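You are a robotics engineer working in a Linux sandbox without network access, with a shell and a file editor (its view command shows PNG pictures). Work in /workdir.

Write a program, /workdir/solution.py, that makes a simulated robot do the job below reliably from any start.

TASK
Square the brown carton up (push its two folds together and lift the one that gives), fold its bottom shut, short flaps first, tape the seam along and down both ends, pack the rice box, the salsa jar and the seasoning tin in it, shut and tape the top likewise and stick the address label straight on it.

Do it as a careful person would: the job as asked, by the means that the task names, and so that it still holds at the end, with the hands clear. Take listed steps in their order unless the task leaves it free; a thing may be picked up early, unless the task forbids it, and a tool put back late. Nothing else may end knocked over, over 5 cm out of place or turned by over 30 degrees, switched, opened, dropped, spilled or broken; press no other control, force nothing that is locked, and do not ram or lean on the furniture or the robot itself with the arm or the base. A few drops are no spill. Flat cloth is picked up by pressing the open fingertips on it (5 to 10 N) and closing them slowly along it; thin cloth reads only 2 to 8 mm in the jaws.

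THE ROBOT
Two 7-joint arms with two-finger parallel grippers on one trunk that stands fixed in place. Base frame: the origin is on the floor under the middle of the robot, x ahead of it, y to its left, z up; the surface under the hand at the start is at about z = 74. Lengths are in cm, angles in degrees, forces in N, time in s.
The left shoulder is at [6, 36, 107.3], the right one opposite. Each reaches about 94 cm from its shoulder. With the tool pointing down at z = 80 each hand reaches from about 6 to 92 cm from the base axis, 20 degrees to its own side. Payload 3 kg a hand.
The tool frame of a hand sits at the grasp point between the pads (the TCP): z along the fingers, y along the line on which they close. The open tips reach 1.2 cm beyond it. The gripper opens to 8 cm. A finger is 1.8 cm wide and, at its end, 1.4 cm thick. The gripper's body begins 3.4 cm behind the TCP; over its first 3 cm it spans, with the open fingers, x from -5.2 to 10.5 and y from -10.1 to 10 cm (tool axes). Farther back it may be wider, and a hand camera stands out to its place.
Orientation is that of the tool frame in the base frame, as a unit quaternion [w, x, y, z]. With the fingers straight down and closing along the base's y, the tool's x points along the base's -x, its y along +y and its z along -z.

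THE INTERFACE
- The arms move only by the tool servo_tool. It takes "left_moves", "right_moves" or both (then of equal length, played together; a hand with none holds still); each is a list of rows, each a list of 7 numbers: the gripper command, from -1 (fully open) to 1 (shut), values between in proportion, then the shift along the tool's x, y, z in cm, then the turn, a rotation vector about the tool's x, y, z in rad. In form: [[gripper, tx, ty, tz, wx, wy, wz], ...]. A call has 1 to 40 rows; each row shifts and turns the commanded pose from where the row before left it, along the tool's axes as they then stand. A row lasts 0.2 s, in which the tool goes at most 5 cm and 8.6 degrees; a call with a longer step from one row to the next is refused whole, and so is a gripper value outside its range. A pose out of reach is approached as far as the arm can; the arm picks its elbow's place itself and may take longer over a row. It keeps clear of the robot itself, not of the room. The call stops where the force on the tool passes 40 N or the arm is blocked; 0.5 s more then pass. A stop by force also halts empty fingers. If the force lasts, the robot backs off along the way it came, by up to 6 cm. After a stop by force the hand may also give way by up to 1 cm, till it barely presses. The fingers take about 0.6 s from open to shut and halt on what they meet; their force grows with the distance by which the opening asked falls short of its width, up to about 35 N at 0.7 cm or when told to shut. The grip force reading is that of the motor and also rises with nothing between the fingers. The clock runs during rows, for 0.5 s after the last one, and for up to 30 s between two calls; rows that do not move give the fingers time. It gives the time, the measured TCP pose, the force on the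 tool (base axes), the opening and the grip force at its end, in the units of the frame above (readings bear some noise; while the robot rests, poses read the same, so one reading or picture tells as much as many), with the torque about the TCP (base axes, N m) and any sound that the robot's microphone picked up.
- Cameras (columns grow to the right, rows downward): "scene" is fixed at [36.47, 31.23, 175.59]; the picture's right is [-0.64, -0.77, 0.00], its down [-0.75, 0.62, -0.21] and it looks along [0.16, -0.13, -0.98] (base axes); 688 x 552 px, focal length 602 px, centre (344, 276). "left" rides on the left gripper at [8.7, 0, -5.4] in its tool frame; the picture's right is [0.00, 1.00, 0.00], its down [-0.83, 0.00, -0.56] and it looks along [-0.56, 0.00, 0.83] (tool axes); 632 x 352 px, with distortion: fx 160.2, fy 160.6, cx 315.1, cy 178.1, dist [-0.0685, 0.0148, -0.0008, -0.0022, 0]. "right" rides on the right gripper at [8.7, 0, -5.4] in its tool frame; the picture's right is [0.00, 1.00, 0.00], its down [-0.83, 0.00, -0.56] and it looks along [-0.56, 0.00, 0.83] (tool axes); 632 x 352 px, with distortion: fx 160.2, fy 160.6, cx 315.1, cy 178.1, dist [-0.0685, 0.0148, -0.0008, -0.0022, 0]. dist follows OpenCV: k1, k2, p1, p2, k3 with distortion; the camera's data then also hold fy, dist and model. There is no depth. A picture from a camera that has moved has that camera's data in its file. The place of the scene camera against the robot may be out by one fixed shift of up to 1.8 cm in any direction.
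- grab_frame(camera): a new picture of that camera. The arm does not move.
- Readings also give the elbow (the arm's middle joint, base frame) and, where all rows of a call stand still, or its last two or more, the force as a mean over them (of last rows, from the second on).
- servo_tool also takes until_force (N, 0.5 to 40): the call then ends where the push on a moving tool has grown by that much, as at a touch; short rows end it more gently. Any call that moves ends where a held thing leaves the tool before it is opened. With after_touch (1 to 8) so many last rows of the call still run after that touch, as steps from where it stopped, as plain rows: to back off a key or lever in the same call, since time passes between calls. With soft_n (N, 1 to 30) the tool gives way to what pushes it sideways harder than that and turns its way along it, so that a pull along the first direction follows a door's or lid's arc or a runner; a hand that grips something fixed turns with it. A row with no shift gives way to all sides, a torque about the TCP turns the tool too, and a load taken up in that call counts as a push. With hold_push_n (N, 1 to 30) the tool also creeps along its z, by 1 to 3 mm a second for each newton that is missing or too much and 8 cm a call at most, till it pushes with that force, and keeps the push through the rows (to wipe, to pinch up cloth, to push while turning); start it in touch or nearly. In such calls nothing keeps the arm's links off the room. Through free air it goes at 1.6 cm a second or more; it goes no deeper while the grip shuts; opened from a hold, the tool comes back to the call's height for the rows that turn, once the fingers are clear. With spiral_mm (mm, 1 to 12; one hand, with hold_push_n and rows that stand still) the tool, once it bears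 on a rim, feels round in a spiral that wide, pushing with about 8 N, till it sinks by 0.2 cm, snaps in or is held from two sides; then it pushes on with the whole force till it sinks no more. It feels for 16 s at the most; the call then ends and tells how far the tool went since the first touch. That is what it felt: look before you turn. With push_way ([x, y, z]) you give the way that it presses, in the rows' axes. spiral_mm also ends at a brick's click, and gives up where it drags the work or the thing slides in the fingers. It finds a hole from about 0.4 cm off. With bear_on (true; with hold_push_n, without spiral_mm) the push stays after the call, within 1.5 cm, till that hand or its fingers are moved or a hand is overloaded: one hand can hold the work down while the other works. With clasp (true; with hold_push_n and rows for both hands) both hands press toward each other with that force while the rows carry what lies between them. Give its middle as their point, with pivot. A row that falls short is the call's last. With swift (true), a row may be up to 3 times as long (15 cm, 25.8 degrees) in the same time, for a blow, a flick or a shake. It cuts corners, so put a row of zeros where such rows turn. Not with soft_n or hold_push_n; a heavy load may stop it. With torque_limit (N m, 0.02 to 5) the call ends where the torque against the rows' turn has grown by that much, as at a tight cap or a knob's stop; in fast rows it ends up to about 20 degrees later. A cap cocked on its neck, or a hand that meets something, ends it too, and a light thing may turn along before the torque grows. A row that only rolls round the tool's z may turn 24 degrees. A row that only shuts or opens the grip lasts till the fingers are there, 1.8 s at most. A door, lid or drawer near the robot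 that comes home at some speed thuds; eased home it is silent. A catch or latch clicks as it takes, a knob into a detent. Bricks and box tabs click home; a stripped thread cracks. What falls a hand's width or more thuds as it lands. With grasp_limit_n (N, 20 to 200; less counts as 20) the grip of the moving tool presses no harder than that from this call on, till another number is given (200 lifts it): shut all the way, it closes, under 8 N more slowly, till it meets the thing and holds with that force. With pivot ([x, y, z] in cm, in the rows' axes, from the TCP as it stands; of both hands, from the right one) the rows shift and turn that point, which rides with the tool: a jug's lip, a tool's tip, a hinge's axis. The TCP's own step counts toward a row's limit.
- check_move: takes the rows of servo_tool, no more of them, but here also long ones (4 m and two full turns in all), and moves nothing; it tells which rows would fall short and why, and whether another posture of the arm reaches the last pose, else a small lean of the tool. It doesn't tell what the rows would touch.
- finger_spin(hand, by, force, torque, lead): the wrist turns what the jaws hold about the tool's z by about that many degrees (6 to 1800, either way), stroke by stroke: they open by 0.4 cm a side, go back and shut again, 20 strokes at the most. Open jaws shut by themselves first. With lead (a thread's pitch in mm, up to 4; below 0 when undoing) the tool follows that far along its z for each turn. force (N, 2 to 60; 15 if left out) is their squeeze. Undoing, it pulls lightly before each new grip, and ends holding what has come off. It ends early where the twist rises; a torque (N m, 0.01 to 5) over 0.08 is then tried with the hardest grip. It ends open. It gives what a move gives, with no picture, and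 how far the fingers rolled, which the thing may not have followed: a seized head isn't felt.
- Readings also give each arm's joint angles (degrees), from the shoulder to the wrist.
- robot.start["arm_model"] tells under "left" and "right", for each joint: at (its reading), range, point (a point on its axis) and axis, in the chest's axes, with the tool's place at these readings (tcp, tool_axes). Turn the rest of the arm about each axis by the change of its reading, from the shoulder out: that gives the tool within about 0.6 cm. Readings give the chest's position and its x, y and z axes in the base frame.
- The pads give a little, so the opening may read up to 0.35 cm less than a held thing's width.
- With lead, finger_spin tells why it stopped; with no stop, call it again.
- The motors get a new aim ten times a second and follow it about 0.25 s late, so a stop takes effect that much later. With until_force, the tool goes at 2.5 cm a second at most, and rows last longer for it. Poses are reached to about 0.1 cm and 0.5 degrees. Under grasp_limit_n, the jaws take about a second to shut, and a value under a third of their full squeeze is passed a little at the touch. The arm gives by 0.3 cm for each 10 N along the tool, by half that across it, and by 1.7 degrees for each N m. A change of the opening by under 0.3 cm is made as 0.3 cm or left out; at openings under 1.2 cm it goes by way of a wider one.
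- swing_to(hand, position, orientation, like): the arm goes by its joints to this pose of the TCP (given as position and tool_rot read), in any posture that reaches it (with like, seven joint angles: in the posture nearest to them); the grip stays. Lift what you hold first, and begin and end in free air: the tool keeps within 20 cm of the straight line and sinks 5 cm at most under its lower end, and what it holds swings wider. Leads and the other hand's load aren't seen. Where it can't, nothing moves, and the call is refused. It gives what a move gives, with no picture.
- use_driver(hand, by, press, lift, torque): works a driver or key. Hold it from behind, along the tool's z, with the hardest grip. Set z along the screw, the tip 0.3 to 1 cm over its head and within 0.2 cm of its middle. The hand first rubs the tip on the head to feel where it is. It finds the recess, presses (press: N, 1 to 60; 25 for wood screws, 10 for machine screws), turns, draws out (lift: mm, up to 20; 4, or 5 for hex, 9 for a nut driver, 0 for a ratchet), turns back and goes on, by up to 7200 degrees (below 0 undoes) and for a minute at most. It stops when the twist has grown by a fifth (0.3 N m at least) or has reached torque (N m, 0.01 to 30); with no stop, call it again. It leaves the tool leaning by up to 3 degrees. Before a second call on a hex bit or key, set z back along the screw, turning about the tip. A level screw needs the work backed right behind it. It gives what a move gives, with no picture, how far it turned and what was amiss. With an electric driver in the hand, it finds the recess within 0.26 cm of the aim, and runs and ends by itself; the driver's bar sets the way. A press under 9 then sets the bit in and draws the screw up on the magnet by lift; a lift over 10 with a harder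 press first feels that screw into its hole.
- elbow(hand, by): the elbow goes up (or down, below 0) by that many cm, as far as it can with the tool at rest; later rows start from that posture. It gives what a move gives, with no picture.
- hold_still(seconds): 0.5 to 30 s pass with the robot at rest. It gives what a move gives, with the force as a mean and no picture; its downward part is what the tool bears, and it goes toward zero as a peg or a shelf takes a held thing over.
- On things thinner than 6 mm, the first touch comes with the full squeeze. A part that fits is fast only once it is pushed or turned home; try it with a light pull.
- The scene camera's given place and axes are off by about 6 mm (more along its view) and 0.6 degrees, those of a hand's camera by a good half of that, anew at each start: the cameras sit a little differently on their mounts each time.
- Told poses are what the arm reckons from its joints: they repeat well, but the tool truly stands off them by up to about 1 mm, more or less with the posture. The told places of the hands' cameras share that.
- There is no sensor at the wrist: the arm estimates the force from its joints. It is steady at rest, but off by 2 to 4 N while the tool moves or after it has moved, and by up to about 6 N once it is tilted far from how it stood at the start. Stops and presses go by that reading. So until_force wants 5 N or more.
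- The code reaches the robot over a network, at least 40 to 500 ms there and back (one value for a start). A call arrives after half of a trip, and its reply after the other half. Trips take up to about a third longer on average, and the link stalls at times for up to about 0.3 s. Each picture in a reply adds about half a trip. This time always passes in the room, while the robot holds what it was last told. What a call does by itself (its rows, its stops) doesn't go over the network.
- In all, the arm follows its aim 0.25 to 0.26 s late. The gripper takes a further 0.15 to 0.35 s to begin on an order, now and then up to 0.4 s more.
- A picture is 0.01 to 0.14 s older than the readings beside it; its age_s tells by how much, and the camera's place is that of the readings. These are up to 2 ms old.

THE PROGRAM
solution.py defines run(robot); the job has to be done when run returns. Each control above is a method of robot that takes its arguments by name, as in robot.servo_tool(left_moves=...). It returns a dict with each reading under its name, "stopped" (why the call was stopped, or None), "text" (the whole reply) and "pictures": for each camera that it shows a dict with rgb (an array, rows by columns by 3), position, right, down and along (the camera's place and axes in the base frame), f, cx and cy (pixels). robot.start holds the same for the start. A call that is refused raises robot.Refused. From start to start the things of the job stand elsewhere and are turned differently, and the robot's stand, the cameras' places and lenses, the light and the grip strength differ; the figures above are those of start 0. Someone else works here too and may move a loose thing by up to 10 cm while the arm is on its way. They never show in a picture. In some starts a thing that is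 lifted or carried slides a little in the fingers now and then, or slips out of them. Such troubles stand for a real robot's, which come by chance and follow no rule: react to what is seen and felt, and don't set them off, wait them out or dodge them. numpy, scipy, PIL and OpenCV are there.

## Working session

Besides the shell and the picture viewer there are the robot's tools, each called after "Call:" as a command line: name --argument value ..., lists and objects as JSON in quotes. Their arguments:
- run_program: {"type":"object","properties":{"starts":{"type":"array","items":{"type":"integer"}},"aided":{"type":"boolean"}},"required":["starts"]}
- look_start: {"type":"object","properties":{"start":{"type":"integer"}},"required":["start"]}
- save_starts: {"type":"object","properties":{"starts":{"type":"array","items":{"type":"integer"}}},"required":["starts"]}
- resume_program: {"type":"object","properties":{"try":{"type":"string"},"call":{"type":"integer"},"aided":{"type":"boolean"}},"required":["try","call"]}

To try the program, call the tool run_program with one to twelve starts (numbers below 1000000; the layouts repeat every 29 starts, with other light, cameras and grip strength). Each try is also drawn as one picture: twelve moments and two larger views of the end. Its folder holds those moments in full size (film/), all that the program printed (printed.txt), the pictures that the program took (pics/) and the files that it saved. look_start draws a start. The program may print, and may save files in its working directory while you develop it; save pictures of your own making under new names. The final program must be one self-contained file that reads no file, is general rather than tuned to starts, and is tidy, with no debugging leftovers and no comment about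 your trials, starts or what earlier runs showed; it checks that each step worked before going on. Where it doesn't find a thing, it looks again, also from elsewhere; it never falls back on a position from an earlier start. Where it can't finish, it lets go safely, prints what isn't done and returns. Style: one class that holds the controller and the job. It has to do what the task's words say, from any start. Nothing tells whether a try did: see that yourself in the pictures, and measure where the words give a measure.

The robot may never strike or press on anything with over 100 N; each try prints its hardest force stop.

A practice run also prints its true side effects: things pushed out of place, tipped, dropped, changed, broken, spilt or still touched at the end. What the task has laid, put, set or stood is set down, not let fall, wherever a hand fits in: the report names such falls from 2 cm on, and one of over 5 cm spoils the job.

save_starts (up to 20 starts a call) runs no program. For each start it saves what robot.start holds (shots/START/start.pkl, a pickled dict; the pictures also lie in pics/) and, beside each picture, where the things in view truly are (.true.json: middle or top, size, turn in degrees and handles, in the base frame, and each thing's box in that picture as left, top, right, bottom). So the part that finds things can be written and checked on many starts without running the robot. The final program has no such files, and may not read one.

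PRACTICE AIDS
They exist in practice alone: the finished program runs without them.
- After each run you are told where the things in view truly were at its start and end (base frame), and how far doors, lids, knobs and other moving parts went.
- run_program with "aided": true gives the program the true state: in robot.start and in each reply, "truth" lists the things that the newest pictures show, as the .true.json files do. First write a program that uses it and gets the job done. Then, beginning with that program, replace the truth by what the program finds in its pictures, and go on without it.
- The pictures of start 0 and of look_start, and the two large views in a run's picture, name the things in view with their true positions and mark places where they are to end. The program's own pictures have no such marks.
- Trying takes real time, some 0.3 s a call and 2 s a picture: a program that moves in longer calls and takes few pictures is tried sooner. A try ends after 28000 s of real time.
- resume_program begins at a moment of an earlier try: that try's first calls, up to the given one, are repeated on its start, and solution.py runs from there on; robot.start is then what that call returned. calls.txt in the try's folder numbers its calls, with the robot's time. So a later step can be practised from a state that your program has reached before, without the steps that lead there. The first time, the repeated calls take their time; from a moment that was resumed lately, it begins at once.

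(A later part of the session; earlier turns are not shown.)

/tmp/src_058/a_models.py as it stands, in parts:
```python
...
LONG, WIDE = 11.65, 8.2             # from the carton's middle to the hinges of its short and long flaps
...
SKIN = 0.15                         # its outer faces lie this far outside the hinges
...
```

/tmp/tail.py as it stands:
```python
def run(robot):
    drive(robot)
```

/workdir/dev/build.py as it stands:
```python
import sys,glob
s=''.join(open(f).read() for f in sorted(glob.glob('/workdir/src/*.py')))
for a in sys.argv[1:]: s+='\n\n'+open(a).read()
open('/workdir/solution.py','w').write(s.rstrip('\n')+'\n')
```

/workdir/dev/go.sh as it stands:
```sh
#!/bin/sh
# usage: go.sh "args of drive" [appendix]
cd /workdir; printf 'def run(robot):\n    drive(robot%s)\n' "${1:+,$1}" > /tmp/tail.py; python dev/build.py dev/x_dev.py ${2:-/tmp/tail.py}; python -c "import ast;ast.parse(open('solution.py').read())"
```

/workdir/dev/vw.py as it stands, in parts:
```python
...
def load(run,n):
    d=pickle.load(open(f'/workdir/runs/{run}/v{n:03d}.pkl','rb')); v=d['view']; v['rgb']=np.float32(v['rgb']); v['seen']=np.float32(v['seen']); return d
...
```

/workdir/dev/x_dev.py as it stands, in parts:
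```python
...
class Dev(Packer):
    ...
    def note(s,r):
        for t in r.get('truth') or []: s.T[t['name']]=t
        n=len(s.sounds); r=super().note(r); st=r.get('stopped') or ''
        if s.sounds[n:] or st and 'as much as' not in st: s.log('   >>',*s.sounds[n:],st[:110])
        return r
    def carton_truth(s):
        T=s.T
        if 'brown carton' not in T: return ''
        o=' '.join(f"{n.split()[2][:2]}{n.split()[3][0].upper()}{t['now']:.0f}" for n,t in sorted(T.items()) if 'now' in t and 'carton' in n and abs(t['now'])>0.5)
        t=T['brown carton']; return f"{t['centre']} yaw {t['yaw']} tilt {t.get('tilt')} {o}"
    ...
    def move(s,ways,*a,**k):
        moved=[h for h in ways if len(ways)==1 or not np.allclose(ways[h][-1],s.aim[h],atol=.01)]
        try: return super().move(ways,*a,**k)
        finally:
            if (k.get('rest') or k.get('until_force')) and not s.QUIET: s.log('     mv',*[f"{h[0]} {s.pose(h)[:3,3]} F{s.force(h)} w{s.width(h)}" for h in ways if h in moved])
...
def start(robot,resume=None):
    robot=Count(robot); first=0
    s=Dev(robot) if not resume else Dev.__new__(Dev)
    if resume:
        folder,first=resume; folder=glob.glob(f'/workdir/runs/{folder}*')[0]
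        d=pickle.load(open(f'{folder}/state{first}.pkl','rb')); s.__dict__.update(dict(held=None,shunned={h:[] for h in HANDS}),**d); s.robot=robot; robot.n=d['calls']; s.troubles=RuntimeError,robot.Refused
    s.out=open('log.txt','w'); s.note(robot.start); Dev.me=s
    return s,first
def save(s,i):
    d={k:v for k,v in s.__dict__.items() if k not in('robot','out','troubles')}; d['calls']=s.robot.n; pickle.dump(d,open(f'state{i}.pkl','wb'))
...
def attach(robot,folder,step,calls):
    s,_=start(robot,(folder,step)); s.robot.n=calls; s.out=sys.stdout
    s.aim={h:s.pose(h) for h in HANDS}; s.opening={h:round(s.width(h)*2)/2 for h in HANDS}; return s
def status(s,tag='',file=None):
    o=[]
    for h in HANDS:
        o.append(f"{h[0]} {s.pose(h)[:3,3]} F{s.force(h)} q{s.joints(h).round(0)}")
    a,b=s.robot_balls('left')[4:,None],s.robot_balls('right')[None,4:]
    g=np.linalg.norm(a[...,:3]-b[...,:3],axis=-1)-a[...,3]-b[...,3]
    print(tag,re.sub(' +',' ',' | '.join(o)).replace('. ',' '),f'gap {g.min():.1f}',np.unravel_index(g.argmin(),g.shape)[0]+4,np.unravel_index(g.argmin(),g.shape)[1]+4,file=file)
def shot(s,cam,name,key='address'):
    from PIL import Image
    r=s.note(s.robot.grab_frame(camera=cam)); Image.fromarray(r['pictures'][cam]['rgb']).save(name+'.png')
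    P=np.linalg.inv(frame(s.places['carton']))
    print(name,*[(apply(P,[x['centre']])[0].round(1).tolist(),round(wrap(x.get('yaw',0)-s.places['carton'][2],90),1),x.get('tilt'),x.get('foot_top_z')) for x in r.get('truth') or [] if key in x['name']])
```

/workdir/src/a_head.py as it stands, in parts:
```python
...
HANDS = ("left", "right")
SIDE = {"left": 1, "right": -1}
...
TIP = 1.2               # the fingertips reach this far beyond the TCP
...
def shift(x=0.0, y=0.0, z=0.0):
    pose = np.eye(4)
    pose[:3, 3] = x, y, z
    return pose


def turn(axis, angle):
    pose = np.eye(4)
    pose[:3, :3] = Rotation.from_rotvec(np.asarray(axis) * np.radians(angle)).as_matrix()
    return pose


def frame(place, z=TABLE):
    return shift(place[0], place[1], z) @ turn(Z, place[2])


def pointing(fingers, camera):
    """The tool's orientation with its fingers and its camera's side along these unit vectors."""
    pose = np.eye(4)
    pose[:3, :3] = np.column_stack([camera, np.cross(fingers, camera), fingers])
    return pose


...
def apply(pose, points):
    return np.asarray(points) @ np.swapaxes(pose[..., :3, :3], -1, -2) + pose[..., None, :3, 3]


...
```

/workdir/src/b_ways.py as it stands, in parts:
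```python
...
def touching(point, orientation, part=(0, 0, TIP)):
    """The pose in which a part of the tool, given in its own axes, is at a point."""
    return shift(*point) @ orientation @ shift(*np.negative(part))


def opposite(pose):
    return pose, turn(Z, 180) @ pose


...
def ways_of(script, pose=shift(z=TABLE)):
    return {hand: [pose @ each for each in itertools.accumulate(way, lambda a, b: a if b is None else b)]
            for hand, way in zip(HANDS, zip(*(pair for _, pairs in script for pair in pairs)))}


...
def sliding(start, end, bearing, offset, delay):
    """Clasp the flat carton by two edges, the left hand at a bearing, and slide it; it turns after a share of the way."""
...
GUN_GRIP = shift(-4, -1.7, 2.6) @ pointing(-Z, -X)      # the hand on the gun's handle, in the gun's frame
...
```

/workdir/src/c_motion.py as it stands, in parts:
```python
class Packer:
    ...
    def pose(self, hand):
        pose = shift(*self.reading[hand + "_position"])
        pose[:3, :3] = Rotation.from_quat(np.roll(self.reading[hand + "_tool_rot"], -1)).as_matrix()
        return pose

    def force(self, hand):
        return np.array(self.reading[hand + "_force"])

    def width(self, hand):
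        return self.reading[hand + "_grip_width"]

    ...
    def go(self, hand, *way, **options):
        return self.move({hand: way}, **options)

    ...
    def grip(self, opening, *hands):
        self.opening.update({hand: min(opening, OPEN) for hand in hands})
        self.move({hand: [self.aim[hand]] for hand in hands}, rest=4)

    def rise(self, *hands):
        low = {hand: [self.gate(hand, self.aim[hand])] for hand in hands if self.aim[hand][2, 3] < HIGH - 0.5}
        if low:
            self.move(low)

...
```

View /tmp/m.png

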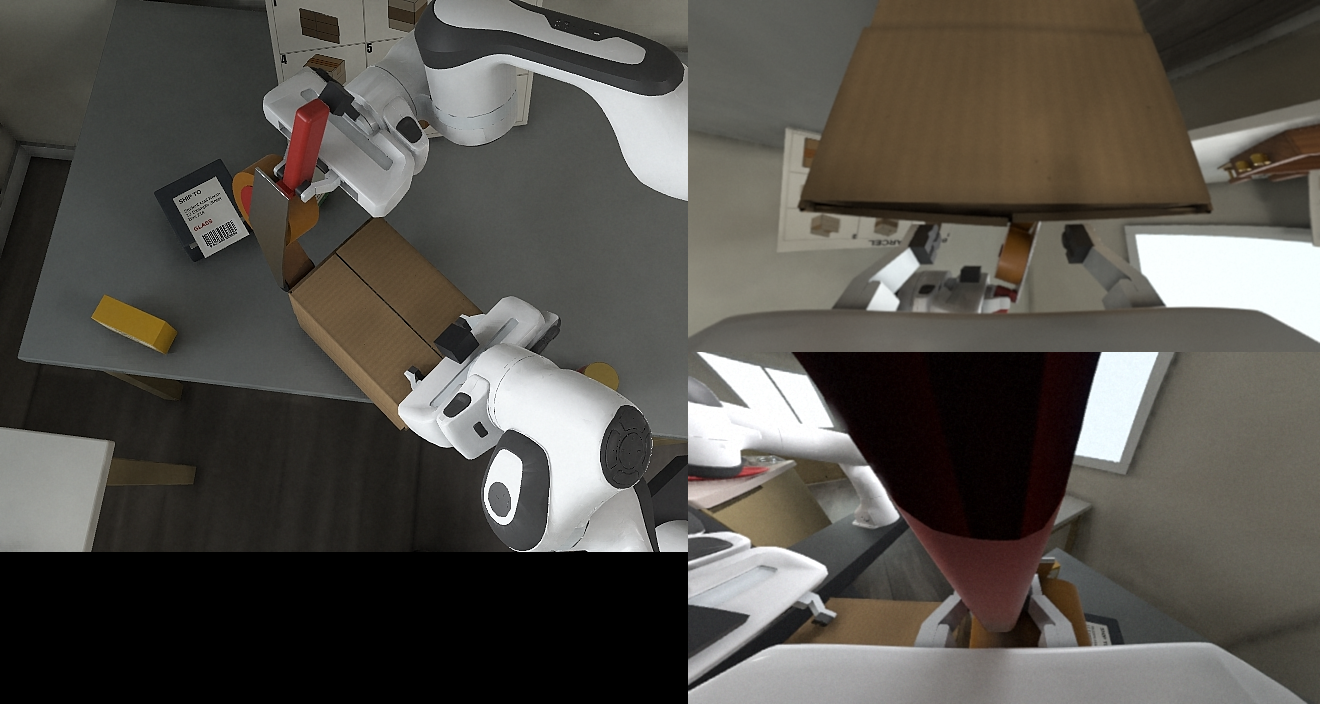

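```bash
cd /workdir; cat > /tmp/e1.py <<'E'
def gun_truth(s,tag):
    from PIL import Image
    for cam in ('scene','right'):
        r=s.note(s.robot.grab_frame(camera=cam)); Image.fromarray(r['pictures'][cam]['rgb']).save(f'{tag}_{cam}.png')
    g=s.T['red tape gun']; P=np.linalg.inv(s.pose('right'))
    print(tag,g['tilt'],'in tool',apply(P,[g['centre'],g['handles'][0]]).round(2).tolist(),s.width('right'),s.reading['right_finger_force'],s.reading['right_wrist_torque'],s.force('right'))
def run(robot):
    s=attach(robot,'063_start15',4,90); s.opening['right']=0; s.QUIET=True
    gun_truth(s,'a')
    s.go('right',shift(z=2)@s.aim['right'],step=1,rest=1); gun_truth(s,'b')
    s.go('right',shift(z=9)@s.aim['right']); gun_truth(s,'c')
    s.rise('right'); gun_truth(s,'d')
    s.robot.hold_still(seconds=20); gun_truth(s,'e')
E
dev/go.sh "" /tmp/e1.py; grep -o "finger_force[^,]*" -r runs/063_start*/calls.txt | head -3; python - <<'E'
import pickle
d=pickle.load(open('/workdir/shots/15/start.pkl','rb')); print([k for k in d])
E
```

```text
['stopped', 'text', 'time', 'left_position', 'left_tool_rot', 'left_force', 'left_wrist_torque', 'left_grip_width', 'left_finger_force', 'left_joint angles', 'left_elbow', 'right_position', 'right_tool_rot', 'right_force', 'right_wrist_torque', 'right_grip_width', 'right_finger_force', 'right_joint angles', 'right_elbow', 'chest position', 'chest axes', 'pictures', 'arm_model']
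```

Call:
resume_program --try "063_start15" --call 90 --aided true

```text
start 15: the program ran to its end; ended at 222 s after 14 calls; force stops 0; side effects: parcel gun is still touched; picture: runs/065_start15/film.png
truly, at the start (base frame, cm): rice box middle [83.7, 5.5, 77.6], turned -152.0 degrees; brown carton inside top [61.9, -20.1, 82.3], turned -116.0 degrees; salsa jar middle [33.9, -43.3, 77.5], turned -112.0 degrees; seasoning tin middle [84.8, -29.3, 77.7], turned -70.0 degrees; address label middle [89.6, -13.5, 81.5], turned -98.0 degrees; brown carton back bottom flap middle [50.7, -32.4, 75.1], turned to 0.0 degrees (shut 90.0, open 0.0); brown carton left bottom flap middle [59.6, -15.1, 74.8], turned to 0.0 degrees (shut 90.0, open 0.0); brown carton front bottom flap middle [57.7, -18.1, 74.2], turned to 0.0 degrees (shut 90.0, open 0.0); brown carton back wall middle [58.8, -36.5, 75.1], turned to 178.0 degrees (shut 90.0, open 0.0); brown carton left wall middle [67.5, -19.0, 74.8], turned to 2.0 degrees (shut 90.0, open 0.0)
truly, at the end (base frame, cm): brown carton middle [57.5, -15.6, 87.1], turned -175.0 degrees; rice box middle [83.7, 5.5, 77.6], turned -152.0 degrees; brown carton inside top [58.3, -23.8, 91.6], turned -175.0 degrees; salsa jar middle [33.9, -43.3, 77.5], turned -112.0 degrees; seasoning tin middle [84.8, -29.3, 77.7], turned -70.0 degrees; address label middle [89.6, -13.5, 81.5], turned -98.0 degrees; red tape gun middle [38.8, -63.7, 111.0], turned -12.0 degrees
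truly, parts that move: brown carton back bottom flap turns from 90 (shut) to 0 (open) degrees: 0 at the start, 0 to 90.3 on the way, 46.1 at the end; brown carton left bottom flap turns from 90 (shut) to 0 (open) degrees: 0 at the start, 0 to 162.8 on the way, 87.4 at the end; brown carton front bottom flap turns from 90 (shut) to 0 (open) degrees: 0 at the start, 0 to 90.3 on the way, 46 at the end; brown carton back wall turns from 90 (shut) to 0 (open) degrees: 178 at the start, 45 to 178 on the way, 89.4 at the end; brown carton left wall turns from 90 (shut) to 0 (open) degrees: 2 at the start, 2 to 135 on the way, 90.6 at the end; brown carton left top flap turns from 90 (shut) to 0 (open) degrees: 0 at the start, -0.3 to 0 on the way, -0.3 at the end; brown carton front top flap turns from 90 (shut) to 0 (open) degrees: 0 at the start, 0 to 0.7 on the way, 0.7 at the end; brown carton back top flap turns from 90 (shut) to 0 (open) degrees: 0 at the start, -0.3 to 0.8 on the way, 0.6 at the end
a 0 in tool [[-3.88, 1.72, -0.24], [5.48, 0.03, -0.24]] 2.2 20.7 [0.16, -0.13, 0.21] [-0.1 -1.3  4.6]
b 6 in tool [[-3.83, 1.74, 0.2], [5.5, -0.05, -0.77]] 2.2 21.0 [0.11, 0.02, 0.07] [-0.1 -0.8 -2.2]
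c 17 in tool [[-3.67, 1.73, 0.99], [5.27, -0.07, -1.74]] 2.2 21.3 [0.07, 0.2, 0.03] [-1.4 -1.2 -5.4]
d 17 in tool [[-3.7, 1.69, 0.97], [5.15, 0.0, -1.79]] 2.2 21.4 [0.12, 0.15, 0.06] [-1.3 -1.7 -4.7]
e 17 in tool [[-3.7, 1.69, 0.97], [5.15, 0.0, -1.79]] 2.2 21.4 [0.12, 0.15, 0.06] [-1.3 -1.7 -4.7]
```

```bash
cd /workdir
cat > /tmp/e1.py <<'E'
def run(robot):
    s=attach(robot,'063_start15',4,159); s.QUIET=True
    shot(s,'scene','a','brown carton front wall'); shot(s,'left','l','xx'); shot(s,'right','r','xx'); print(s.carton_truth())
    for i in range(4):
        s.move({h:[shift(x=1)@s.aim[h]] for h in HANDS},1,rest=2); shot(s,'scene','b','xx'); print(s.force('left'),s.force('right'),s.carton_truth(),s.T['brown carton']['foot_top_z'])
E
dev/go.sh "" /tmp/e1.py
```

```text
(no output)
```

Call:
resume_program --try "063_start15" --call 159 --aided true

```text
start 15: the program ran to its end; ended at 295 s after 11 calls; force stops 0; side effects: parcel is still touched; parcel back is still touched; picture: runs/066_start15/film.png
truly, at the start (base frame, cm): rice box middle [83.7, 5.5, 77.6], turned -152.0 degrees; brown carton inside top [61.9, -20.1, 82.3], turned -116.0 degrees; salsa jar middle [33.9, -43.3, 77.5], turned -112.0 degrees; seasoning tin middle [84.8, -29.3, 77.7], turned -70.0 degrees; address label middle [89.6, -13.5, 81.5], turned -98.0 degrees; brown carton back bottom flap middle [50.7, -32.4, 75.1], turned to 0.0 degrees (shut 90.0, open 0.0); brown carton left bottom flap middle [59.6, -15.1, 74.8], turned to 0.0 degrees (shut 90.0, open 0.0); brown carton front bottom flap middle [57.7, -18.1, 74.2], turned to 0.0 degrees (shut 90.0, open 0.0); brown carton back wall middle [58.8, -36.5, 75.1], turned to 178.0 degrees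 (shut 90.0, open 0.0); brown carton left wall middle [67.5, -19.0, 74.8], turned to 2.0 degrees (shut 90.0, open 0.0)
truly, at the end (base frame, cm): brown carton middle [51.3, -16.1, 87.1], turned -175.0 degrees; rice box middle [83.7, 5.5, 77.6], turned -152.0 degrees; brown carton inside top [52.0, -24.3, 91.6], turned -175.0 degrees; salsa jar middle [33.9, -43.3, 77.5], turned -112.0 degrees; seasoning tin middle [84.8, -29.3, 77.7], turned -70.0 degrees; address label middle [89.6, -13.5, 81.5], turned -98.0 degrees; brown carton back wall middle [52.7, -32.4, 87.1], turned to 90.2 degrees (shut 90.0, open 0.0); brown carton back bottom flap middle [52.4, -29.4, 94.9], turned to 48.9 degrees (shut 90.0, open 0.0); brown carton front bottom flap middle [51.5, -19.3, 94.7], turned to 51.8 degrees (shut 90.0, open 0.0); brown carton left bottom flap middle [59.6, -23.6, 92.0], turned to 87.4 degrees (shut 90.0, open 0.0); brown carton back top flap middle [52.7, -32.3, 78.0], turned to 1.1 degrees (shut 90.0, open 0.0); brown carton front top flap middle [51.3, -16.2, 78.0], turned to 1.0 degrees (shut 90.0, open 0.0); brown carton left wall middle [63.6, -23.3, 87.1], turned to 89.8 degrees (shut 90.0, open 0.0); brown carton right bottom flap middle [44.4, -24.9, 92.0], turned to 87.2 degrees (shut 90.0, open 0.0); brown carton left top flap middle [63.6, -23.3, 78.4], turned to -0.3 degrees (shut 90.0, open 0.0); brown carton right wall middle [40.3, -25.3, 87.1], turned to 89.8 degrees (shut 90.0, open 0.0)
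truly, parts that move: brown carton back bottom flap turns from 90 (shut) to 0 (open) degrees: 0 at the start, 0 to 88.3 on the way, 48.9 at the end; brown carton left bottom flap turns from 90 (shut) to 0 (open) degrees: 0 at the start, 0 to 89.7 on the way, 87.4 at the end; brown carton front bottom flap turns from 90 (shut) to 0 (open) degrees: 0 at the start, 0 to 89.3 on the way, 51.8 at the end; brown carton back wall turns from 90 (shut) to 0 (open) degrees: 178 at the start, 89.8 to 178 on the way, 90.2 at the end; brown carton left wall turns from 90 (shut) to 0 (open) degrees: 2 at the start, 2 to 90.2 on the way, 89.8 at the end; brown carton right bottom flap turns from 90 (shut) to 0 (open) degrees: 89.6 at the start, 87.2 to 89.7 on the way, 87.2 at the end; brown carton right wall turns from 90 (shut) to 0 (open) degrees: 90.2 at the start, 89.8 to 90.2 on the way, 89.8 at the end; brown carton right top flap turns from 90 (shut) to 0 (open) degrees: 0 at the start, 0 to 0 on the way, 0 at the end
a
l
r
[51.2, -15.8, 87.1] yaw -175.0 tilt 90 baB49 baT1 baW90 frB52 frT1 leB87 leW90 riB87 riW90
b
[-2.  10.7  0.1] [-0.5 -9.   2.4] [51.2, -15.9, 87.1] yaw -175.0 tilt 90 baB49 baT1 baW90 frB52 frT1 leB87 leW90 riB87 riW90 [82.1, 92.2]
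b
[-2.9  9.5  0. ] [-2.7 -9.6  2.6] [51.2, -16.0, 87.1] yaw -175.0 tilt 90 baB49 baT1 baW90 frB52 frT1 leB87 leW90 riB87 riW90 [82.1, 92.2]
b
[-1.2  8.8  0.6] [-2.8 -8.   4. ] [51.3, -16.0, 87.1] yaw -175.0 tilt 90 baB49 baT1 baW90 frB52 frT1 leB87 leW90 riB87 riW90 [82.1, 92.2]
b
[-1.8  8.6  0.7] [-2.2 -9.2  4. ] [51.3, -16.1, 87.1] yaw -175.0 tilt 90 baB49 baT1 baW90 frB52 frT1 leB87 leW90 riB87 riW90 [82.1, 92.2]
```

```bash
cd /workdir; python - <<'E'
from PIL import Image
ims=[Image.open(f'/workdir/runs/066_start15/{c}.png') for c in ('b','l','r')]
m=Image.new('RGB',(688+632,704)); m.paste(ims[0],(0,0)); m.paste(ims[1],(688,0)); m.paste(ims[2],(688,352)); m.save('/tmp/m.png')
E
```

```text
(no output)
```

View /tmp/m.png

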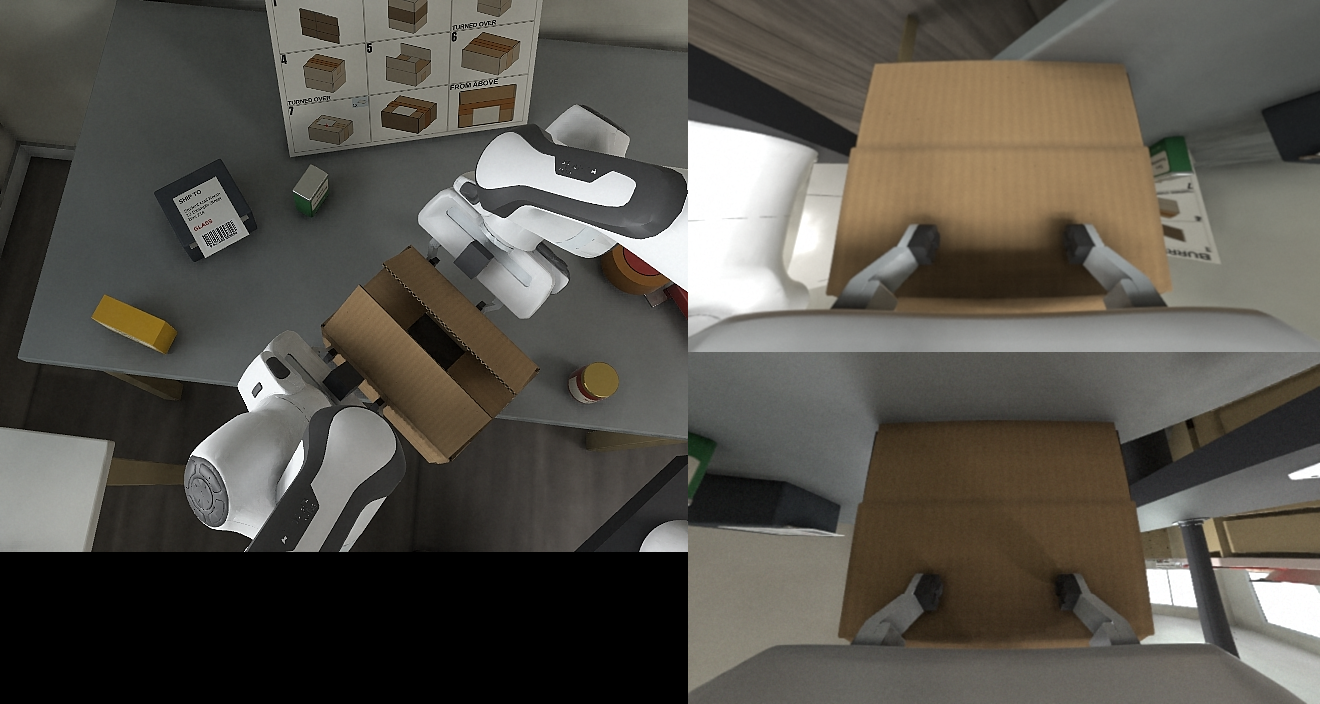

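```bash
cd /workdir; cat > /tmp/e1.py <<'E'
def run(robot):
    s=attach(robot,'063_start15',4,159); s.QUIET=True
    for h in HANDS: s.aim[h]=shift(y=-SIDE[h]*.4)@s.aim[h]
    for d in ((0,0,.5),(0,0,.5),(0,0,.5),(2,0,0),(2,0,0),(0,0,-1.5),(2,0,0)):
        s.move({h:[shift(*d)@s.aim[h]] for h in HANDS},1,rest=2); shot(s,'scene','b','xx'); print(s.force('left'),s.force('right'),s.carton_truth()[:45])
E
dev/go.sh "" /tmp/e1.py
```

```text
(no output)
```

Call:
resume_program --try "063_start15" --call 159 --aided true

```text
start 15: the program ran to its end; ended at 300 s after 14 calls; force stops 0; side effects: parcel is still touched; parcel back is still touched; picture: runs/067_start15/film.png
truly, at the start (base frame, cm): rice box middle [83.7, 5.5, 77.6], turned -152.0 degrees; brown carton inside top [61.9, -20.1, 82.3], turned -116.0 degrees; salsa jar middle [33.9, -43.3, 77.5], turned -112.0 degrees; seasoning tin middle [84.8, -29.3, 77.7], turned -70.0 degrees; address label middle [89.6, -13.5, 81.5], turned -98.0 degrees; brown carton back bottom flap middle [50.7, -32.4, 75.1], turned to 0.0 degrees (shut 90.0, open 0.0); brown carton left bottom flap middle [59.6, -15.1, 74.8], turned to 0.0 degrees (shut 90.0, open 0.0); brown carton front bottom flap middle [57.7, -18.1, 74.2], turned to 0.0 degrees (shut 90.0, open 0.0); brown carton back wall middle [58.8, -36.5, 75.1], turned to 178.0 degrees (shut 90.0, open 0.0); brown carton left wall middle [67.5, -19.0, 74.8], turned to 2.0 degrees (shut 90.0, open 0.0)
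truly, at the end (base frame, cm): brown carton middle [51.3, -16.3, 87.1], turned -175.0 degrees; rice box middle [83.7, 5.5, 77.6], turned -152.0 degrees; brown carton inside top [52.0, -24.5, 91.6], turned -175.0 degrees; salsa jar middle [33.9, -43.3, 77.5], turned -112.0 degrees; seasoning tin middle [84.8, -29.3, 77.7], turned -70.0 degrees; address label middle [89.6, -13.5, 81.5], turned -98.0 degrees; brown carton back wall middle [52.7, -32.6, 87.1], turned to 90.2 degrees (shut 90.0, open 0.0); brown carton front bottom flap middle [51.6, -19.5, 94.7], turned to 51.8 degrees (shut 90.0, open 0.0); brown carton back bottom flap middle [52.4, -29.6, 94.9], turned to 48.9 degrees (shut 90.0, open 0.0); brown carton left bottom flap middle [59.6, -23.8, 92.0], turned to 87.4 degrees (shut 90.0, open 0.0); brown carton left wall middle [63.6, -23.4, 87.1], turned to 89.8 degrees (shut 90.0, open 0.0); brown carton back top flap middle [52.7, -32.5, 78.0], turned to 1.1 degrees (shut 90.0, open 0.0); brown carton front top flap middle [51.3, -16.4, 78.0], turned to 1.0 degrees (shut 90.0, open 0.0); brown carton left top flap middle [63.7, -23.4, 78.4], turned to -0.3 degrees (shut 90.0, open 0.0); brown carton right bottom flap middle [44.4, -25.1, 92.0], turned to 87.2 degrees (shut 90.0, open 0.0); brown carton right wall middle [40.4, -25.5, 87.1], turned to 89.8 degrees (shut 90.0, open 0.0)
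truly, parts that move: brown carton back bottom flap turns from 90 (shut) to 0 (open) degrees: 0 at the start, 0 to 48.9 on the way, 48.9 at the end; brown carton left bottom flap turns from 90 (shut) to 0 (open) degrees: 0 at the start, 0 to 87.4 on the way, 87.4 at the end; brown carton front bottom flap turns from 90 (shut) to 0 (open) degrees: 0 at the start, 0 to 51.9 on the way, 51.8 at the end; brown carton back wall turns from 90 (shut) to 0 (open) degrees: 178 at the start, 90.2 to 178 on the way, 90.2 at the end; brown carton left wall turns from 90 (shut) to 0 (open) degrees: 2 at the start, 2 to 89.8 on the way, 89.8 at the end; brown carton front top flap turns from 90 (shut) to 0 (open) degrees: 1 at the start, 1 to 1 on the way, 1 at the end; brown carton back top flap turns from 90 (shut) to 0 (open) degrees: 1.1 at the start, 1.1 to 1.1 on the way, 1.1 at the end; brown carton right bottom flap turns from 90 (shut) to 0 (open) degrees: 87.2 at the start, 87.2 to 87.2 on the way, 87.2 at the end
b
[-2.  10.5 -0.2] [ -0.8 -10.1   0.9] [51.2, -15.8, 87.1] yaw -175.0 tilt 90 baB49 
b
[-0.6  9.4 -0.1] [ -1.8 -11.1   1.2] [51.3, -15.8, 87.1] yaw -175.0 tilt 90 baB49 
b
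[-1.   9.6 -0.4] [ -0.8 -10.3   3.1] [51.3, -15.8, 87.1] yaw -175.0 tilt 90 baB49 
b
[-1.   9.  -0.5] [ -1.2 -11.3   3.3] [51.3, -15.9, 87.1] yaw -175.0 tilt 90 baB49 
b
[-2.6  8.4  0.5] [-1.7 -9.4  2.9] [51.3, -16.1, 87.1] yaw -175.0 tilt 90 baB49 
b
[-1.7  7.9  1. ] [-1.8 -9.9  4.8] [51.3, -16.1, 87.1] yaw -175.0 tilt 90 baB49 
b
[-1.2  9.6  0. ] [-2.1 -8.5  4.6] [51.3, -16.3, 87.1] yaw -175.0 tilt 90 baB49
```

```bash
cd /workdir; cat > /tmp/e1.py <<'E'
def run(robot):
    s=attach(robot,'063_start15',4,159); s.QUIET=True
    def rep(t):
        r=s.note(s.robot.grab_frame(camera='scene')); print(t,s.force('left'),s.force('right'),s.carton_truth()[:32])
    for h in HANDS: s.aim[h]=shift(y=-SIDE[h]*.4)@s.aim[h]
    for d in ((0,-2,0),(0,-2,0),(0,-2,0),(0,-2,0),(2,0,0),(0,0,1),(-2,0,-1)):
        s.move({h:[shift(*d)@s.aim[h]] for h in HANDS},1,rest=2); rep(d)
    P=frame(np.array([51.9,-32,5.]))
    for tilt in (60,75,90):
        def walls(gap,dx=0,dz=0): return dict(zip(HANDS,[[P@p] for p in opposite(touching((0, WIDE + SKIN + gap, 14.7+dz), turn(X, -tilt) @ pointing(-Z, Y), (-0.9, 0, TIP)))]))
        try:
            s.move(walls(2),1); s.move(walls(-.5),.4,rest=2); rep(f'tilt {tilt}')
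            s.move(walls(-.5,dz=1),.4,rest=2); rep('  up'); s.move(walls(-.5),.4,rest=2); s.move(walls(2),1)
        except RuntimeError as e: print(e); break
E
dev/go.sh "" /tmp/e1.py
```

```text
(no output)
```

Call:
resume_program --try "063_start15" --call 159 --aided true

```text
start 15: the program ran to its end; ended at 325 s after 35 calls; force stops 0; side effects: none; picture: runs/068_start15/film.png
truly, at the start (base frame, cm): rice box middle [83.7, 5.5, 77.6], turned -152.0 degrees; brown carton inside top [61.9, -20.1, 82.3], turned -116.0 degrees; salsa jar middle [33.9, -43.3, 77.5], turned -112.0 degrees; seasoning tin middle [84.8, -29.3, 77.7], turned -70.0 degrees; address label middle [89.6, -13.5, 81.5], turned -98.0 degrees; brown carton back bottom flap middle [50.7, -32.4, 75.1], turned to 0.0 degrees (shut 90.0, open 0.0); brown carton left bottom flap middle [59.6, -15.1, 74.8], turned to 0.0 degrees (shut 90.0, open 0.0); brown carton front bottom flap middle [57.7, -18.1, 74.2], turned to 0.0 degrees (shut 90.0, open 0.0); brown carton back wall middle [58.8, -36.5, 75.1], turned to 178.0 degrees (shut 90.0, open 0.0); brown carton left wall middle [67.5, -19.0, 74.8], turned to 2.0 degrees (shut 90.0, open 0.0)
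truly, at the end (base frame, cm): brown carton middle [52.1, -23.7, 87.1], turned -175.0 degrees; rice box middle [83.7, 5.5, 77.6], turned -152.0 degrees; salsa jar middle [33.9, -43.3, 77.5], turned -112.0 degrees; seasoning tin middle [84.8, -29.3, 77.7], turned -70.0 degrees; address label middle [89.6, -13.5, 81.5], turned -98.0 degrees; brown carton back wall middle [53.4, -40.0, 87.1], turned to 90.6 degrees (shut 90.0, open 0.0); brown carton front bottom flap middle [52.4, -26.9, 94.7], turned to 51.6 degrees (shut 90.0, open 0.0); brown carton back bottom flap middle [53.1, -37.0, 94.9], turned to 48.9 degrees (shut 90.0, open 0.0); brown carton back top flap middle [53.4, -40.0, 78.0], turned to 0.7 degrees (shut 90.0, open 0.0); brown carton front top flap middle [52.1, -23.8, 78.0], turned to 0.6 degrees (shut 90.0, open 0.0); brown carton right bottom flap middle [45.2, -32.6, 92.0], turned to 87.5 degrees (shut 90.0, open 0.0); brown carton left bottom flap middle [60.3, -31.2, 92.0], turned to 87.7 degrees (shut 90.0, open 0.0); brown carton right wall middle [41.1, -32.9, 87.1], turned to 89.4 degrees (shut 90.0, open 0.0); brown carton left wall middle [64.4, -30.9, 87.1], turned to 89.4 degrees (shut 90.0, open 0.0); brown carton right top flap middle [41.1, -32.9, 78.4], turned to 0.0 degrees (shut 90.0, open 0.0); brown carton left top flap middle [64.4, -30.9, 78.4], turned to -0.3 degrees (shut 90.0, open 0.0)
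truly, parts that move: brown carton back bottom flap turns from 90 (shut) to 0 (open) degrees: 0 at the start, 0 to 48.9 on the way, 48.9 at the end; brown carton left bottom flap turns from 90 (shut) to 0 (open) degrees: 0 at the start, 0 to 87.9 on the way, 87.7 at the end; brown carton front bottom flap turns from 90 (shut) to 0 (open) degrees: 0 at the start, 0 to 51.9 on the way, 51.6 at the end; brown carton back wall turns from 90 (shut) to 0 (open) degrees: 178 at the start, 90.2 to 178 on the way, 90.6 at the end; brown carton left wall turns from 90 (shut) to 0 (open) degrees: 2 at the start, 2 to 89.8 on the way, 89.4 at the end; brown carton front top flap turns from 90 (shut) to 0 (open) degrees: 1 at the start, -0.3 to 1 on the way, 0.6 at the end; brown carton back top flap turns from 90 (shut) to 0 (open) degrees: 1.1 at the start, 0.7 to 1.1 on the way, 0.7 at the end; brown carton right bottom flap turns from 90 (shut) to 0 (open) degrees: 87.2 at the start, 87.2 to 87.7 on the way, 87.5 at the end
(0, -2, 0) [-1.9 10.6 -0.7] [ -1.9 -10.    2.7] [51.4, -17.8, 87.1] yaw -175.0 t
(0, -2, 0) [-0.4  9.2  0. ] [-1.2 -9.3  3.4] [51.6, -19.8, 87.1] yaw -175.0 t
(0, -2, 0) [-1.  11.1  1.3] [-0.6 -8.1  4.6] [51.7, -21.8, 87.1] yaw -175.0 t
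(0, -2, 0) [-1.3  9.8  0.1] [-1.2 -9.9  2.6] [51.9, -23.8, 87.1] yaw -175.0 t
(2, 0, 0) [-0.9 10.2  0.6] [-0.8 -9.6  4.7] [51.9, -24.0, 87.1] yaw -175.0 t
(0, 0, 1) [-1.9  9.  -0.1] [  1.  -10.1   2.6] [51.9, -23.9, 87.1] yaw -175.0 t
(-2, 0, -1) [-2.3  9.3  0.1] [  0.7 -10.6   2.9] [51.9, -23.7, 87.1] yaw -175.0 t
tilt 60 [-3.  11.9 -0.5] [  0.  -13.2   2.3] [52.0, -23.8, 87.1] yaw -175.0 t
  up [-2.3 12.2  0.7] [  0.1 -11.5   1.5] [52.0, -23.8, 87.2] yaw -175.0 t
tilt 75 [-3.1 10.5  0.2] [ -2.5 -10.3   2.1] [52.2, -23.9, 87.2] yaw -175.0 t
  up [-2.3 10.8 -0.3] [-1.4 -8.8  0.8] [52.3, -23.9, 88.1] yaw -175.0 t
tilt 90 [-4.1 13.8  6.7] [ -1.1 -13.6   4. ] [52.2, -23.9, 87.1] yaw -175.0 t
  up [-2.5 11.6  0. ] [ -1.9 -11.3   0.3] [52.2, -23.8, 87.9] yaw -175.0 t
```

```bash
cd /workdir
for s in 1 8 15 27 12; do echo == $s; W=230 dev/lg 063_start$s 1 2 | grep -v "mv \|swing" | head -14; done
```

```text
== 1
[17 t33] STEP 1 square the carton up
[17 t33] chose [(1.6750898856303507), ([48., 24., 6.]), (0, 0, 0)] 26s
[17 t33] chose ['left', ([-1. , 0. , 0. , 1.2, 0. , 6.6]), (4.0), (6.4)] 0s
[17 t33] chose [50. 66. 129.7] 0s
[17 t33] chose ['left', ([-1. , 0. , 0. , 1.2, 0. , 6.6]), (4.0), (6.4)] 0s
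[24 t72] see rice [46.8 48.4 131.1] 0.93 moved [-0.1 0. 1.4] err [-0.06, 0.1] 0.1
[26 t74] see rice [46.8 48.5 131.1] 0.81 moved [-0.1 0.1 0.] err [-0.15, 0.18] 0.1
[48 t112] see flat [51.2 20.4 81.2] 0.69 moved [0.8 0.2 1.6] [42.4, 21.8, 74.2] yaw -10.0 tilt 0 baW178 leW2
[58 t129] see flat [47.9 23.9 6.3] 0.92 moved [-0.1 -0.1 0.3] [47.1, 32.1, 74.2] yaw -84.0 tilt 0 baW178 frB1 leW2
[63 t138] see flat [47.8 24.5 4.9] 0.25 moved [-0.1 0.6 -1.4] [47.1, 32.1, 74.2] yaw -84.0 tilt 0 baW178 frB1 leW2 riW2
[68 t163] mv
[76 t180] see tall [47.8 27.1 1.9] 0.75 moved [0. 2.6 -3.1] [47.1, 33.6, 85.6] yaw -84.0 tilt 80 baW100 frB1 leW80 riW80
[76 t180] merits tall=0.75 flat=0.37
[76 t180] STEP 2 stand it on its top
== 8
[21 t45] STEP 1 square the carton up
[21 t45] chose [(0.7943449125306163), ([42., 14., 12.]), (0, 0, 0)] 13s
[28 t73] see flat [42.6 11.4 2.] 0.65 moved [0.1 -0.3 1.5] [42.3, 20.3, 74.2] yaw -90.0 tilt 0 baW178 leW2
[38 t91] see flat [42. 14.2 12.7] 0.85 moved [-0. 0.2 0.7] [40.2, 22.4, 74.2] yaw -78.0 tilt 0 baW178 frT1 leW2
[44 t104] see flat [41.7 14.6 11.4] 0.22 moved [-0.2 0.4 -1.3] [40.2, 22.4, 74.2] yaw -78.0 tilt 0 baW178 frT1 leW2 riW2
[49 t130] mv
[57 t148] see tall [41.6 16.2 11.2] 0.67 moved [-0.2 1.5 -0.2] [40.3, 23.5, 85.7] yaw -78.0 tilt 82 baW98 leW82 riW82
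[57 t148] merits tall=0.67 flat=0.23
[57 t148] STEP 2 stand it on its top
== 15
[13 t23] STEP 1 square the carton up
[13 t23] chose [(2.312030643565007), ([56., -26., -12.]), (180, 0, 0)] 5s
[19 t38] see flat [62.2 -30. -24.8] 0.70 moved [-0. -0.5 0.6] [65.9, -22.1, 74.2] yaw -116.0 tilt 0 baW178 leW2
[29 t54] see flat [55.8 -25.9 -12.] 0.85 moved [-0.2 0.1 0.] [57.8, -18.0, 74.2] yaw -103.0 tilt 0 baW178 leW2
[29 t54] see tin [86.3 -29. 151.4] 0.48 moved [1.5 0.3 37.7] err [1.54, 0.33] 41.4
[35 t67] see flat [55.7 -25.2 -13.4] 0.24 moved [-0.1 0.7 -1.4] [57.8, -18.0, 74.2] yaw -103.0 tilt 0 baW178 leW2 riW2
[40 t91] mv
[48 t108] see tall [56.5 -23.2 -13.4] 0.70 moved [0.8 2. 0.] [58.1, -16.6, 85.7] yaw -102.0 tilt 82 baW98 leW82 riW82
[48 t108] merits tall=0.70 flat=0.27
[48 t108] STEP 2 stand it on its top
== 27
[13 t20] STEP 1 square the carton up
[13 t20] chose [(1.8831362899540793), ([64., 14., 0.]), (90, 7, 0)] 9s
[13 t20] chose ['right', ([-1. , 0. , 0. , 0. , 0. , 6.4]), (5.4), (7.800000000000001)] 0s
[13 t20] chose [56. -22. 0.] 0s
[13 t20] chose ['right', ([-1. , 0. , 0. , 0. , 0. , 6.4]), (5.4), (7.800000000000001)] 0s
[19 t37] see jar [59.3 -3.1 0.] 0.70 moved [0. 0. 0.] err [-0.1, 0.03] 30.0
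[21 t38] see jar [59.4 -3. 0.] 0.72 moved [0.1 0. 0.] err [-0.02, 0.07] 30.0
[44 t74] see flat [70.5 19.2 -27.6] 0.38 moved [-0.4 0.3 -1.5] 
[55 t97] see flat [64. 13.8 0.5] 0.82 moved [0. -0.2 0.5] 
[61 t109] see flat [64.5 14.4 1.] 0.23 moved [0.5 0.6 0.5] [64.0, 22.0, 74.2] yaw -90.0 tilt 0 baW178 leW2 riW2
[66 t133] mv
[75 t152] see tall [64.5 18.3 -1.6] 0.71 moved [0. 3.9 -2.6] [64.3, 24.2, 85.5] yaw -90.0 tilt 77 baW103 leW77 riW77
[75 t152] merits tall=0.71 flat=0.39
[75 t152] STEP 2 stand it on its top
== 12
[13 t21] STEP 1 square the carton up
[13 t21] chose [(1.5409728760621548), ([58., 18., 6.]), (0, 7, 0)] 12s
[13 t21] chose ['right', ([-1. , 0. , 0. , 0. , 0. , 6.4]), (5.4), (7.800000000000001)] 0s
[13 t21] chose [46. -12. 0.] 0s
[13 t21] chose ['right', ([-1. , 0. , 0. , 0. , 0. , 6.4]), (5.4), (7.800000000000001)] 0s
[19 t40] see jar [44.6 -1.4 0.] 0.73 moved [0. 0.2 0.] err [-0.16, 0.07] -32.0
[21 t41] see jar [44.7 -1.4 0.] 0.77 moved [0.1 0. 0.] err [-0.08, 0.11] -32.0
[42 t74] see flat [65. 24. 98.4] 0.53 moved [0.8 0.6 2.7] [56.2, 22.8, 74.2] yaw 6.0 tilt 0 baW178 leW2
[45 t80] >> stopped in row 13 (right hand): the force on the tool passed its limit at 40 N (the readings are from after th
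[46 t82] >> stopped in row 5 (right hand): the force on the tool passed its limit at 40 N (the readings are from after the
[47 t86] >> stopped in row 18 (right hand): the force on the tool passed its limit at 40 N (the readings are from after th
[49 t96] TROUBLE RuntimeError('stopped in row 5 (right hand): the force on the tool passed its limit at 40 N (the readings are from after the stop); the commanded pose ['square', 'settle', 'carry', 'play', 'move', 'move', 'move', 
 l [55.7 37.7 87.2] F[0.7 0.3 -1.9] q[6 11 -8 138 3 31 92.] | r [58.8 7.7 87.2] F[-0.2 -1 -0.9] q[40 37 -1 95 1 48 -57.] gap 12.2 10 10
[57 t105] see flat [64. 23.7 93.5] 0.87 moved [-1. -0.3 -4.8] [56.0, 23.5, 74.2] yaw 4.0 tilt 0 baW178 leW2
```

```bash
cd /workdir; W=250 dev/lg 063_start12 1 2 | sed -n 18,34p; cat > /tmp/e1.py <<'E'
def run(robot):
    s=attach(robot,'063_start12',1,44); s.QUIET=True
    sc=sliding(s.places['carton'],np.array([58.,18,6]),0,7,0)
    W=ways_of(sc[3:4]); print(s.places['carton'])
    for i in range(21):
        try: s.move({h:[W[h][i]] for h in HANDS},1.5,7,rest=1)
        except RuntimeError as e: print(str(e)[:80]); status(s,i); shot(s,'scene','b','xx'); shot(s,'left','l','xx'); shot(s,'right','r','xx'); break
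        if i%2==0: status(s,i)
E
dev/go.sh "" /tmp/e1.py
```

```text
[42 t74] see flat [65. 24. 98.4] 0.53 moved [0.8 0.6 2.7] [56.2, 22.8, 74.2] yaw 6.0 tilt 0 baW178 leW2
[43 t76] mv l [55.7 37.6 75.4] F[0.9 -0.1 -0.8] w8.0 r [58.7 7.8 75.3] F[1.1 -0.1 -0.5] w7.77
[44 t77] mv l [55.9 36.6 75.4] F[-1.1 12.5 1.5] w8.0 r [58.7 8.8 75.3] F[-2. -14.1 4.] w7.83
[45 t80] >> stopped in row 13 (right hand): the force on the tool passed its limit at 40 N (the readings are from after th
[46 t82] >> stopped in row 5 (right hand): the force on the tool passed its limit at 40 N (the readings are from after the
[46 t82] mv l [65.9 35.1 75.6] F[1. 0.7 -1.] w8.0 r [45.7 15.7 75.2] F[1.8 -2. 1.] w8.0
[47 t86] >> stopped in row 18 (right hand): the force on the tool passed its limit at 40 N (the readings are from after th
[49 t96] TROUBLE RuntimeError('stopped in row 5 (right hand): the force on the tool passed its limit at 40 N (the readings are from after the stop); the commanded pose ['square', 'settle', 'carry', 'play', 'move', 'move', 'move', 'move']
 l [55.7 37.7 87.2] F[0.7 0.3 -1.9] q[6 11 -8 138 3 31 92.] | r [58.8 7.7 87.2] F[-0.2 -1 -0.9] q[40 37 -1 95 1 48 -57.] gap 12.2 10 10
[57 t105] see flat [64. 23.7 93.5] 0.87 moved [-1. -0.3 -4.8] [56.0, 23.5, 74.2] yaw 4.0 tilt 0 baW178 leW2
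[57 t105] merits tall=0.10 flat=0.87
[57 t105] NOT DONE
[57 t105] chose [(1.6486317702057165), ([54., 20., 6.]), (0, 7, 0.5)] 7s
[58 t117] swing left [-86. -38. 69. 120. 36. 78. 63.] off 2.0
[60 t121] swing right [-35. 19. 83. 106. -20. 72. -39.] off 2.0
[63 t126] mv l [56.1 38.3 77.4] F[0.3 0.2 -1.1] w8.0 r [58. 8.4 77.3] F[-0.3 1.6 1.8] w8.0
[65 t126] see flat [64.9 24.3 95.7] 0.54 moved [0.9 0.6 2.2] [56.0, 23.5, 74.2] yaw 4.0 tilt 0 baW178 leW2
```

Call:
resume_program --try "063_start12" --call 44 --aided true

```text
start 12: the program ran to its end; ended at 99 s after 21 calls; force stops 0; side effects: parcel back bottom is still touched; parcel back top is still touched; parcel front bottom is still touched; parcel front top is still touched; picture: runs/069_start12/film.png
truly, at the start (base frame, cm): brown carton middle [56.2, 22.8, 74.2], turned 6.0 degrees; rice box middle [62.1, 49.7, 77.6], turned -79.0 degrees; brown carton inside top [56.7, 18.3, 82.3], turned 6.0 degrees; salsa jar middle [44.8, -1.5, 77.5], turned -58.0 degrees; seasoning tin middle [46.1, 49.0, 77.7], turned 99.0 degrees; address label middle [75.8, 44.9, 81.5], turned -81.0 degrees; brown carton left bottom flap middle [53.6, 13.7, 74.8], turned to 0.0 degrees (shut 90.0, open 0.0); brown carton left top flap middle [51.8, 31.1, 74.8], turned to 0.0 degrees (shut 90.0, open 0.0); brown carton front top flap middle [55.2, 31.9, 74.2], turned to 0.0 degrees (shut 90.0, open 0.0); brown carton front bottom flap middle [57.1, 13.7, 74.2], turned to 0.0 degrees (shut 90.0, open 0.0); brown carton left wall middle [52.7, 22.4, 74.8], turned to 2.0 degrees (shut 90.0, open 0.0); brown carton back top flap middle [71.1, 33.5, 75.1], turned to 0.0 degrees (shut 90.0, open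 0.0); label feeder middle [78.4, 45.3, 77.7], turned -81.0 degrees
truly, at the end (base frame, cm): brown carton middle [57.1, 26.0, 74.2], turned -86.0 degrees; rice box middle [62.1, 49.7, 77.6], turned -79.0 degrees; brown carton inside top [52.6, 25.7, 82.4], turned -86.0 degrees; salsa jar middle [46.1, -12.1, 77.5], turned -57.0 degrees; seasoning tin middle [46.1, 49.0, 77.7], turned 99.0 degrees; address label middle [75.8, 44.9, 81.5], turned -81.0 degrees; brown carton front bottom flap middle [48.0, 25.3, 74.2], turned to 0.2 degrees (shut 90.0, open 0.0); brown carton front top flap middle [66.2, 26.7, 74.4], turned to 1.2 degrees (shut 90.0, open 0.0); brown carton left bottom flap middle [48.1, 28.9, 74.9], turned to -0.2 degrees (shut 90.0, open 0.0); brown carton left top flap middle [65.5, 30.2, 75.0], turned to -0.8 degrees (shut 90.0, open 0.0); brown carton left wall middle [56.8, 29.5, 74.9], turned to 2.0 degrees (shut 90.0, open 0.0); brown carton back top flap middle [67.4, 10.8, 75.3], turned to -0.6 degrees (shut 90.0, open 0.0); brown carton back bottom flap middle [49.2, 9.4, 75.1], turned to 0.4 degrees (shut 90.0, open 0.0); brown carton right bottom flap middle [49.9, 5.9, 74.5], turned to 0.0 degrees (shut 90.0, open 0.0); brown carton back wall middle [58.3, 10.1, 75.2], turned to 178.0 degrees (shut 90.0, open 0.0); label feeder middle [78.4, 45.3, 77.7], turned -81.0 degrees
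truly, parts that move: brown carton left bottom flap turns from 90 (shut) to 0 (open) degrees: 0 at the start, -0.2 to 0 on the way, -0.2 at the end; brown carton left top flap turns from 90 (shut) to 0 (open) degrees: 0 at the start, -0.8 to 0 on the way, -0.8 at the end; brown carton front top flap turns from 90 (shut) to 0 (open) degrees: 0 at the start, 0 to 1.2 on the way, 1.2 at the end; brown carton front bottom flap turns from 90 (shut) to 0 (open) degrees: 0 at the start, 0 to 0.6 on the way, 0.2 at the end; brown carton left wall turns from 90 (shut) to 0 (open) degrees: 2 at the start, 2 to 2 on the way, 2 at the end; brown carton back top flap turns from 90 (shut) to 0 (open) degrees: 0 at the start, -0.8 to 0.2 on the way, -0.6 at the end; brown carton back wall turns from 90 (shut) to 0 (open) degrees: 178 at the start, 178 to 178 on the way, 178 at the end; brown carton back bottom flap turns from 90 (shut) to 0 (open) degrees: 0 at the start, 0 to 0.5 on the way, 0.4 at the end
[64.2 23.4 95.7]
0 l [55.9 36.6 75.4] F[-1.3 25.1 1.9] q[ 3 30 -3 135 5 16 92.] | r [58.8 8.8 75.3] F[ -1 -24 5.6] q[ 44 52 -4 89 4 40 -58.] gap 9.4 10 10
2 l [57.5 37.2 75.4] F[ 3.6 24.6 -0.6] q[ 1 31 -2 132 2 18 85.] | r [56 9.3 75.3] F[ -0.2 -23.3 6.5] q[ 47 49 -5 94 6 38 -49.] gap 10.3 10 10
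4 l [59.2 37.5 75.5] F[ 7.8 24.1 -0.7] q[ -1 32 -0 128 -1 19 77.] | r [53.3 10.2 75.3] F[ -2.5 -26.6 8.9] q[ 51 47 -7 98 8 36 -38.] gap 10.2 10 32
6 l [61.1 37.4 75.5] F[ 8.7 24 -1.3] q[ -3 34 1 124 -3 21 70.] | r [50.8 11.3 75.2] F[ -6.9 -26.4 9.7] q[ 54 46 -8 100 10 35 -28.] gap 8.6 9 33
8 l [63 37 75.6] F[12.9 23.1 -1.3] q[ -4 36 3 121 -6 23 63.] | r [48.5 12.9 75.2] F[-10.6 -23 7.6] q[ 58 46 -10 101 12 35 -18.] gap 7.1 9 33
10 l [64.8 36 75.6] F[16.2 21.5 -0.8] q[ -5 38 5 117 -8 25 56.] | r [46.7 14.5 75.2] F[-13.4 -23.1 9 ] q[ 62 46 -11 101 14 35 -8.] gap 5.9 9 33
12 l [66.5 34.7 75.6] F[18.2 15.2 -2.3] q[ -6 40 6 113 -10 27 50.] | r [45.2 16.3 75.2] F[-16.4 -23.4 7.1] q[ 66 47 -14 99 17 36 1.] gap 4.8 9 33
14 l [68 33 75.6] F[17.4 13.7 -1.5] q[ -6 42 8 110 -12 29 43.] | r [44.1 18.3 75.2] F[-16.5 -17.7 7.7] q[ 69 49 -15 97 19 38 11.] gap 4.1 9 33
16 l [69.3 30.9 75.6] F[18.6 12.7 -1 ] q[ -6 44 10 106 -14 31 37.] | r [43.3 20.3 75.2] F[-19 -16.4 6.3] q[ 71 51 -16 93 21 39 21.] gap 3.8 9 33
18 l [70.3 28.6 75.6] F[16.9 7.1 -1.4] q[ -6 46 13 102 -18 33 32.] | r [43 22.3 75.2] F[-17.8 -11.8 4.6] q[ 73 53 -18 89 22 42 31.] gap 3.8 9 33
20 l [71.1 26.1 75.7] F[15.8 5.2 -1.5] q[ -5 47 15 99 -20 35 26.] | r [43.1 24.2 75.2] F[-16.5 -8.2 3.7] q[ 74 56 -19 84 23 44 41.] gap 3.5 8 33
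```

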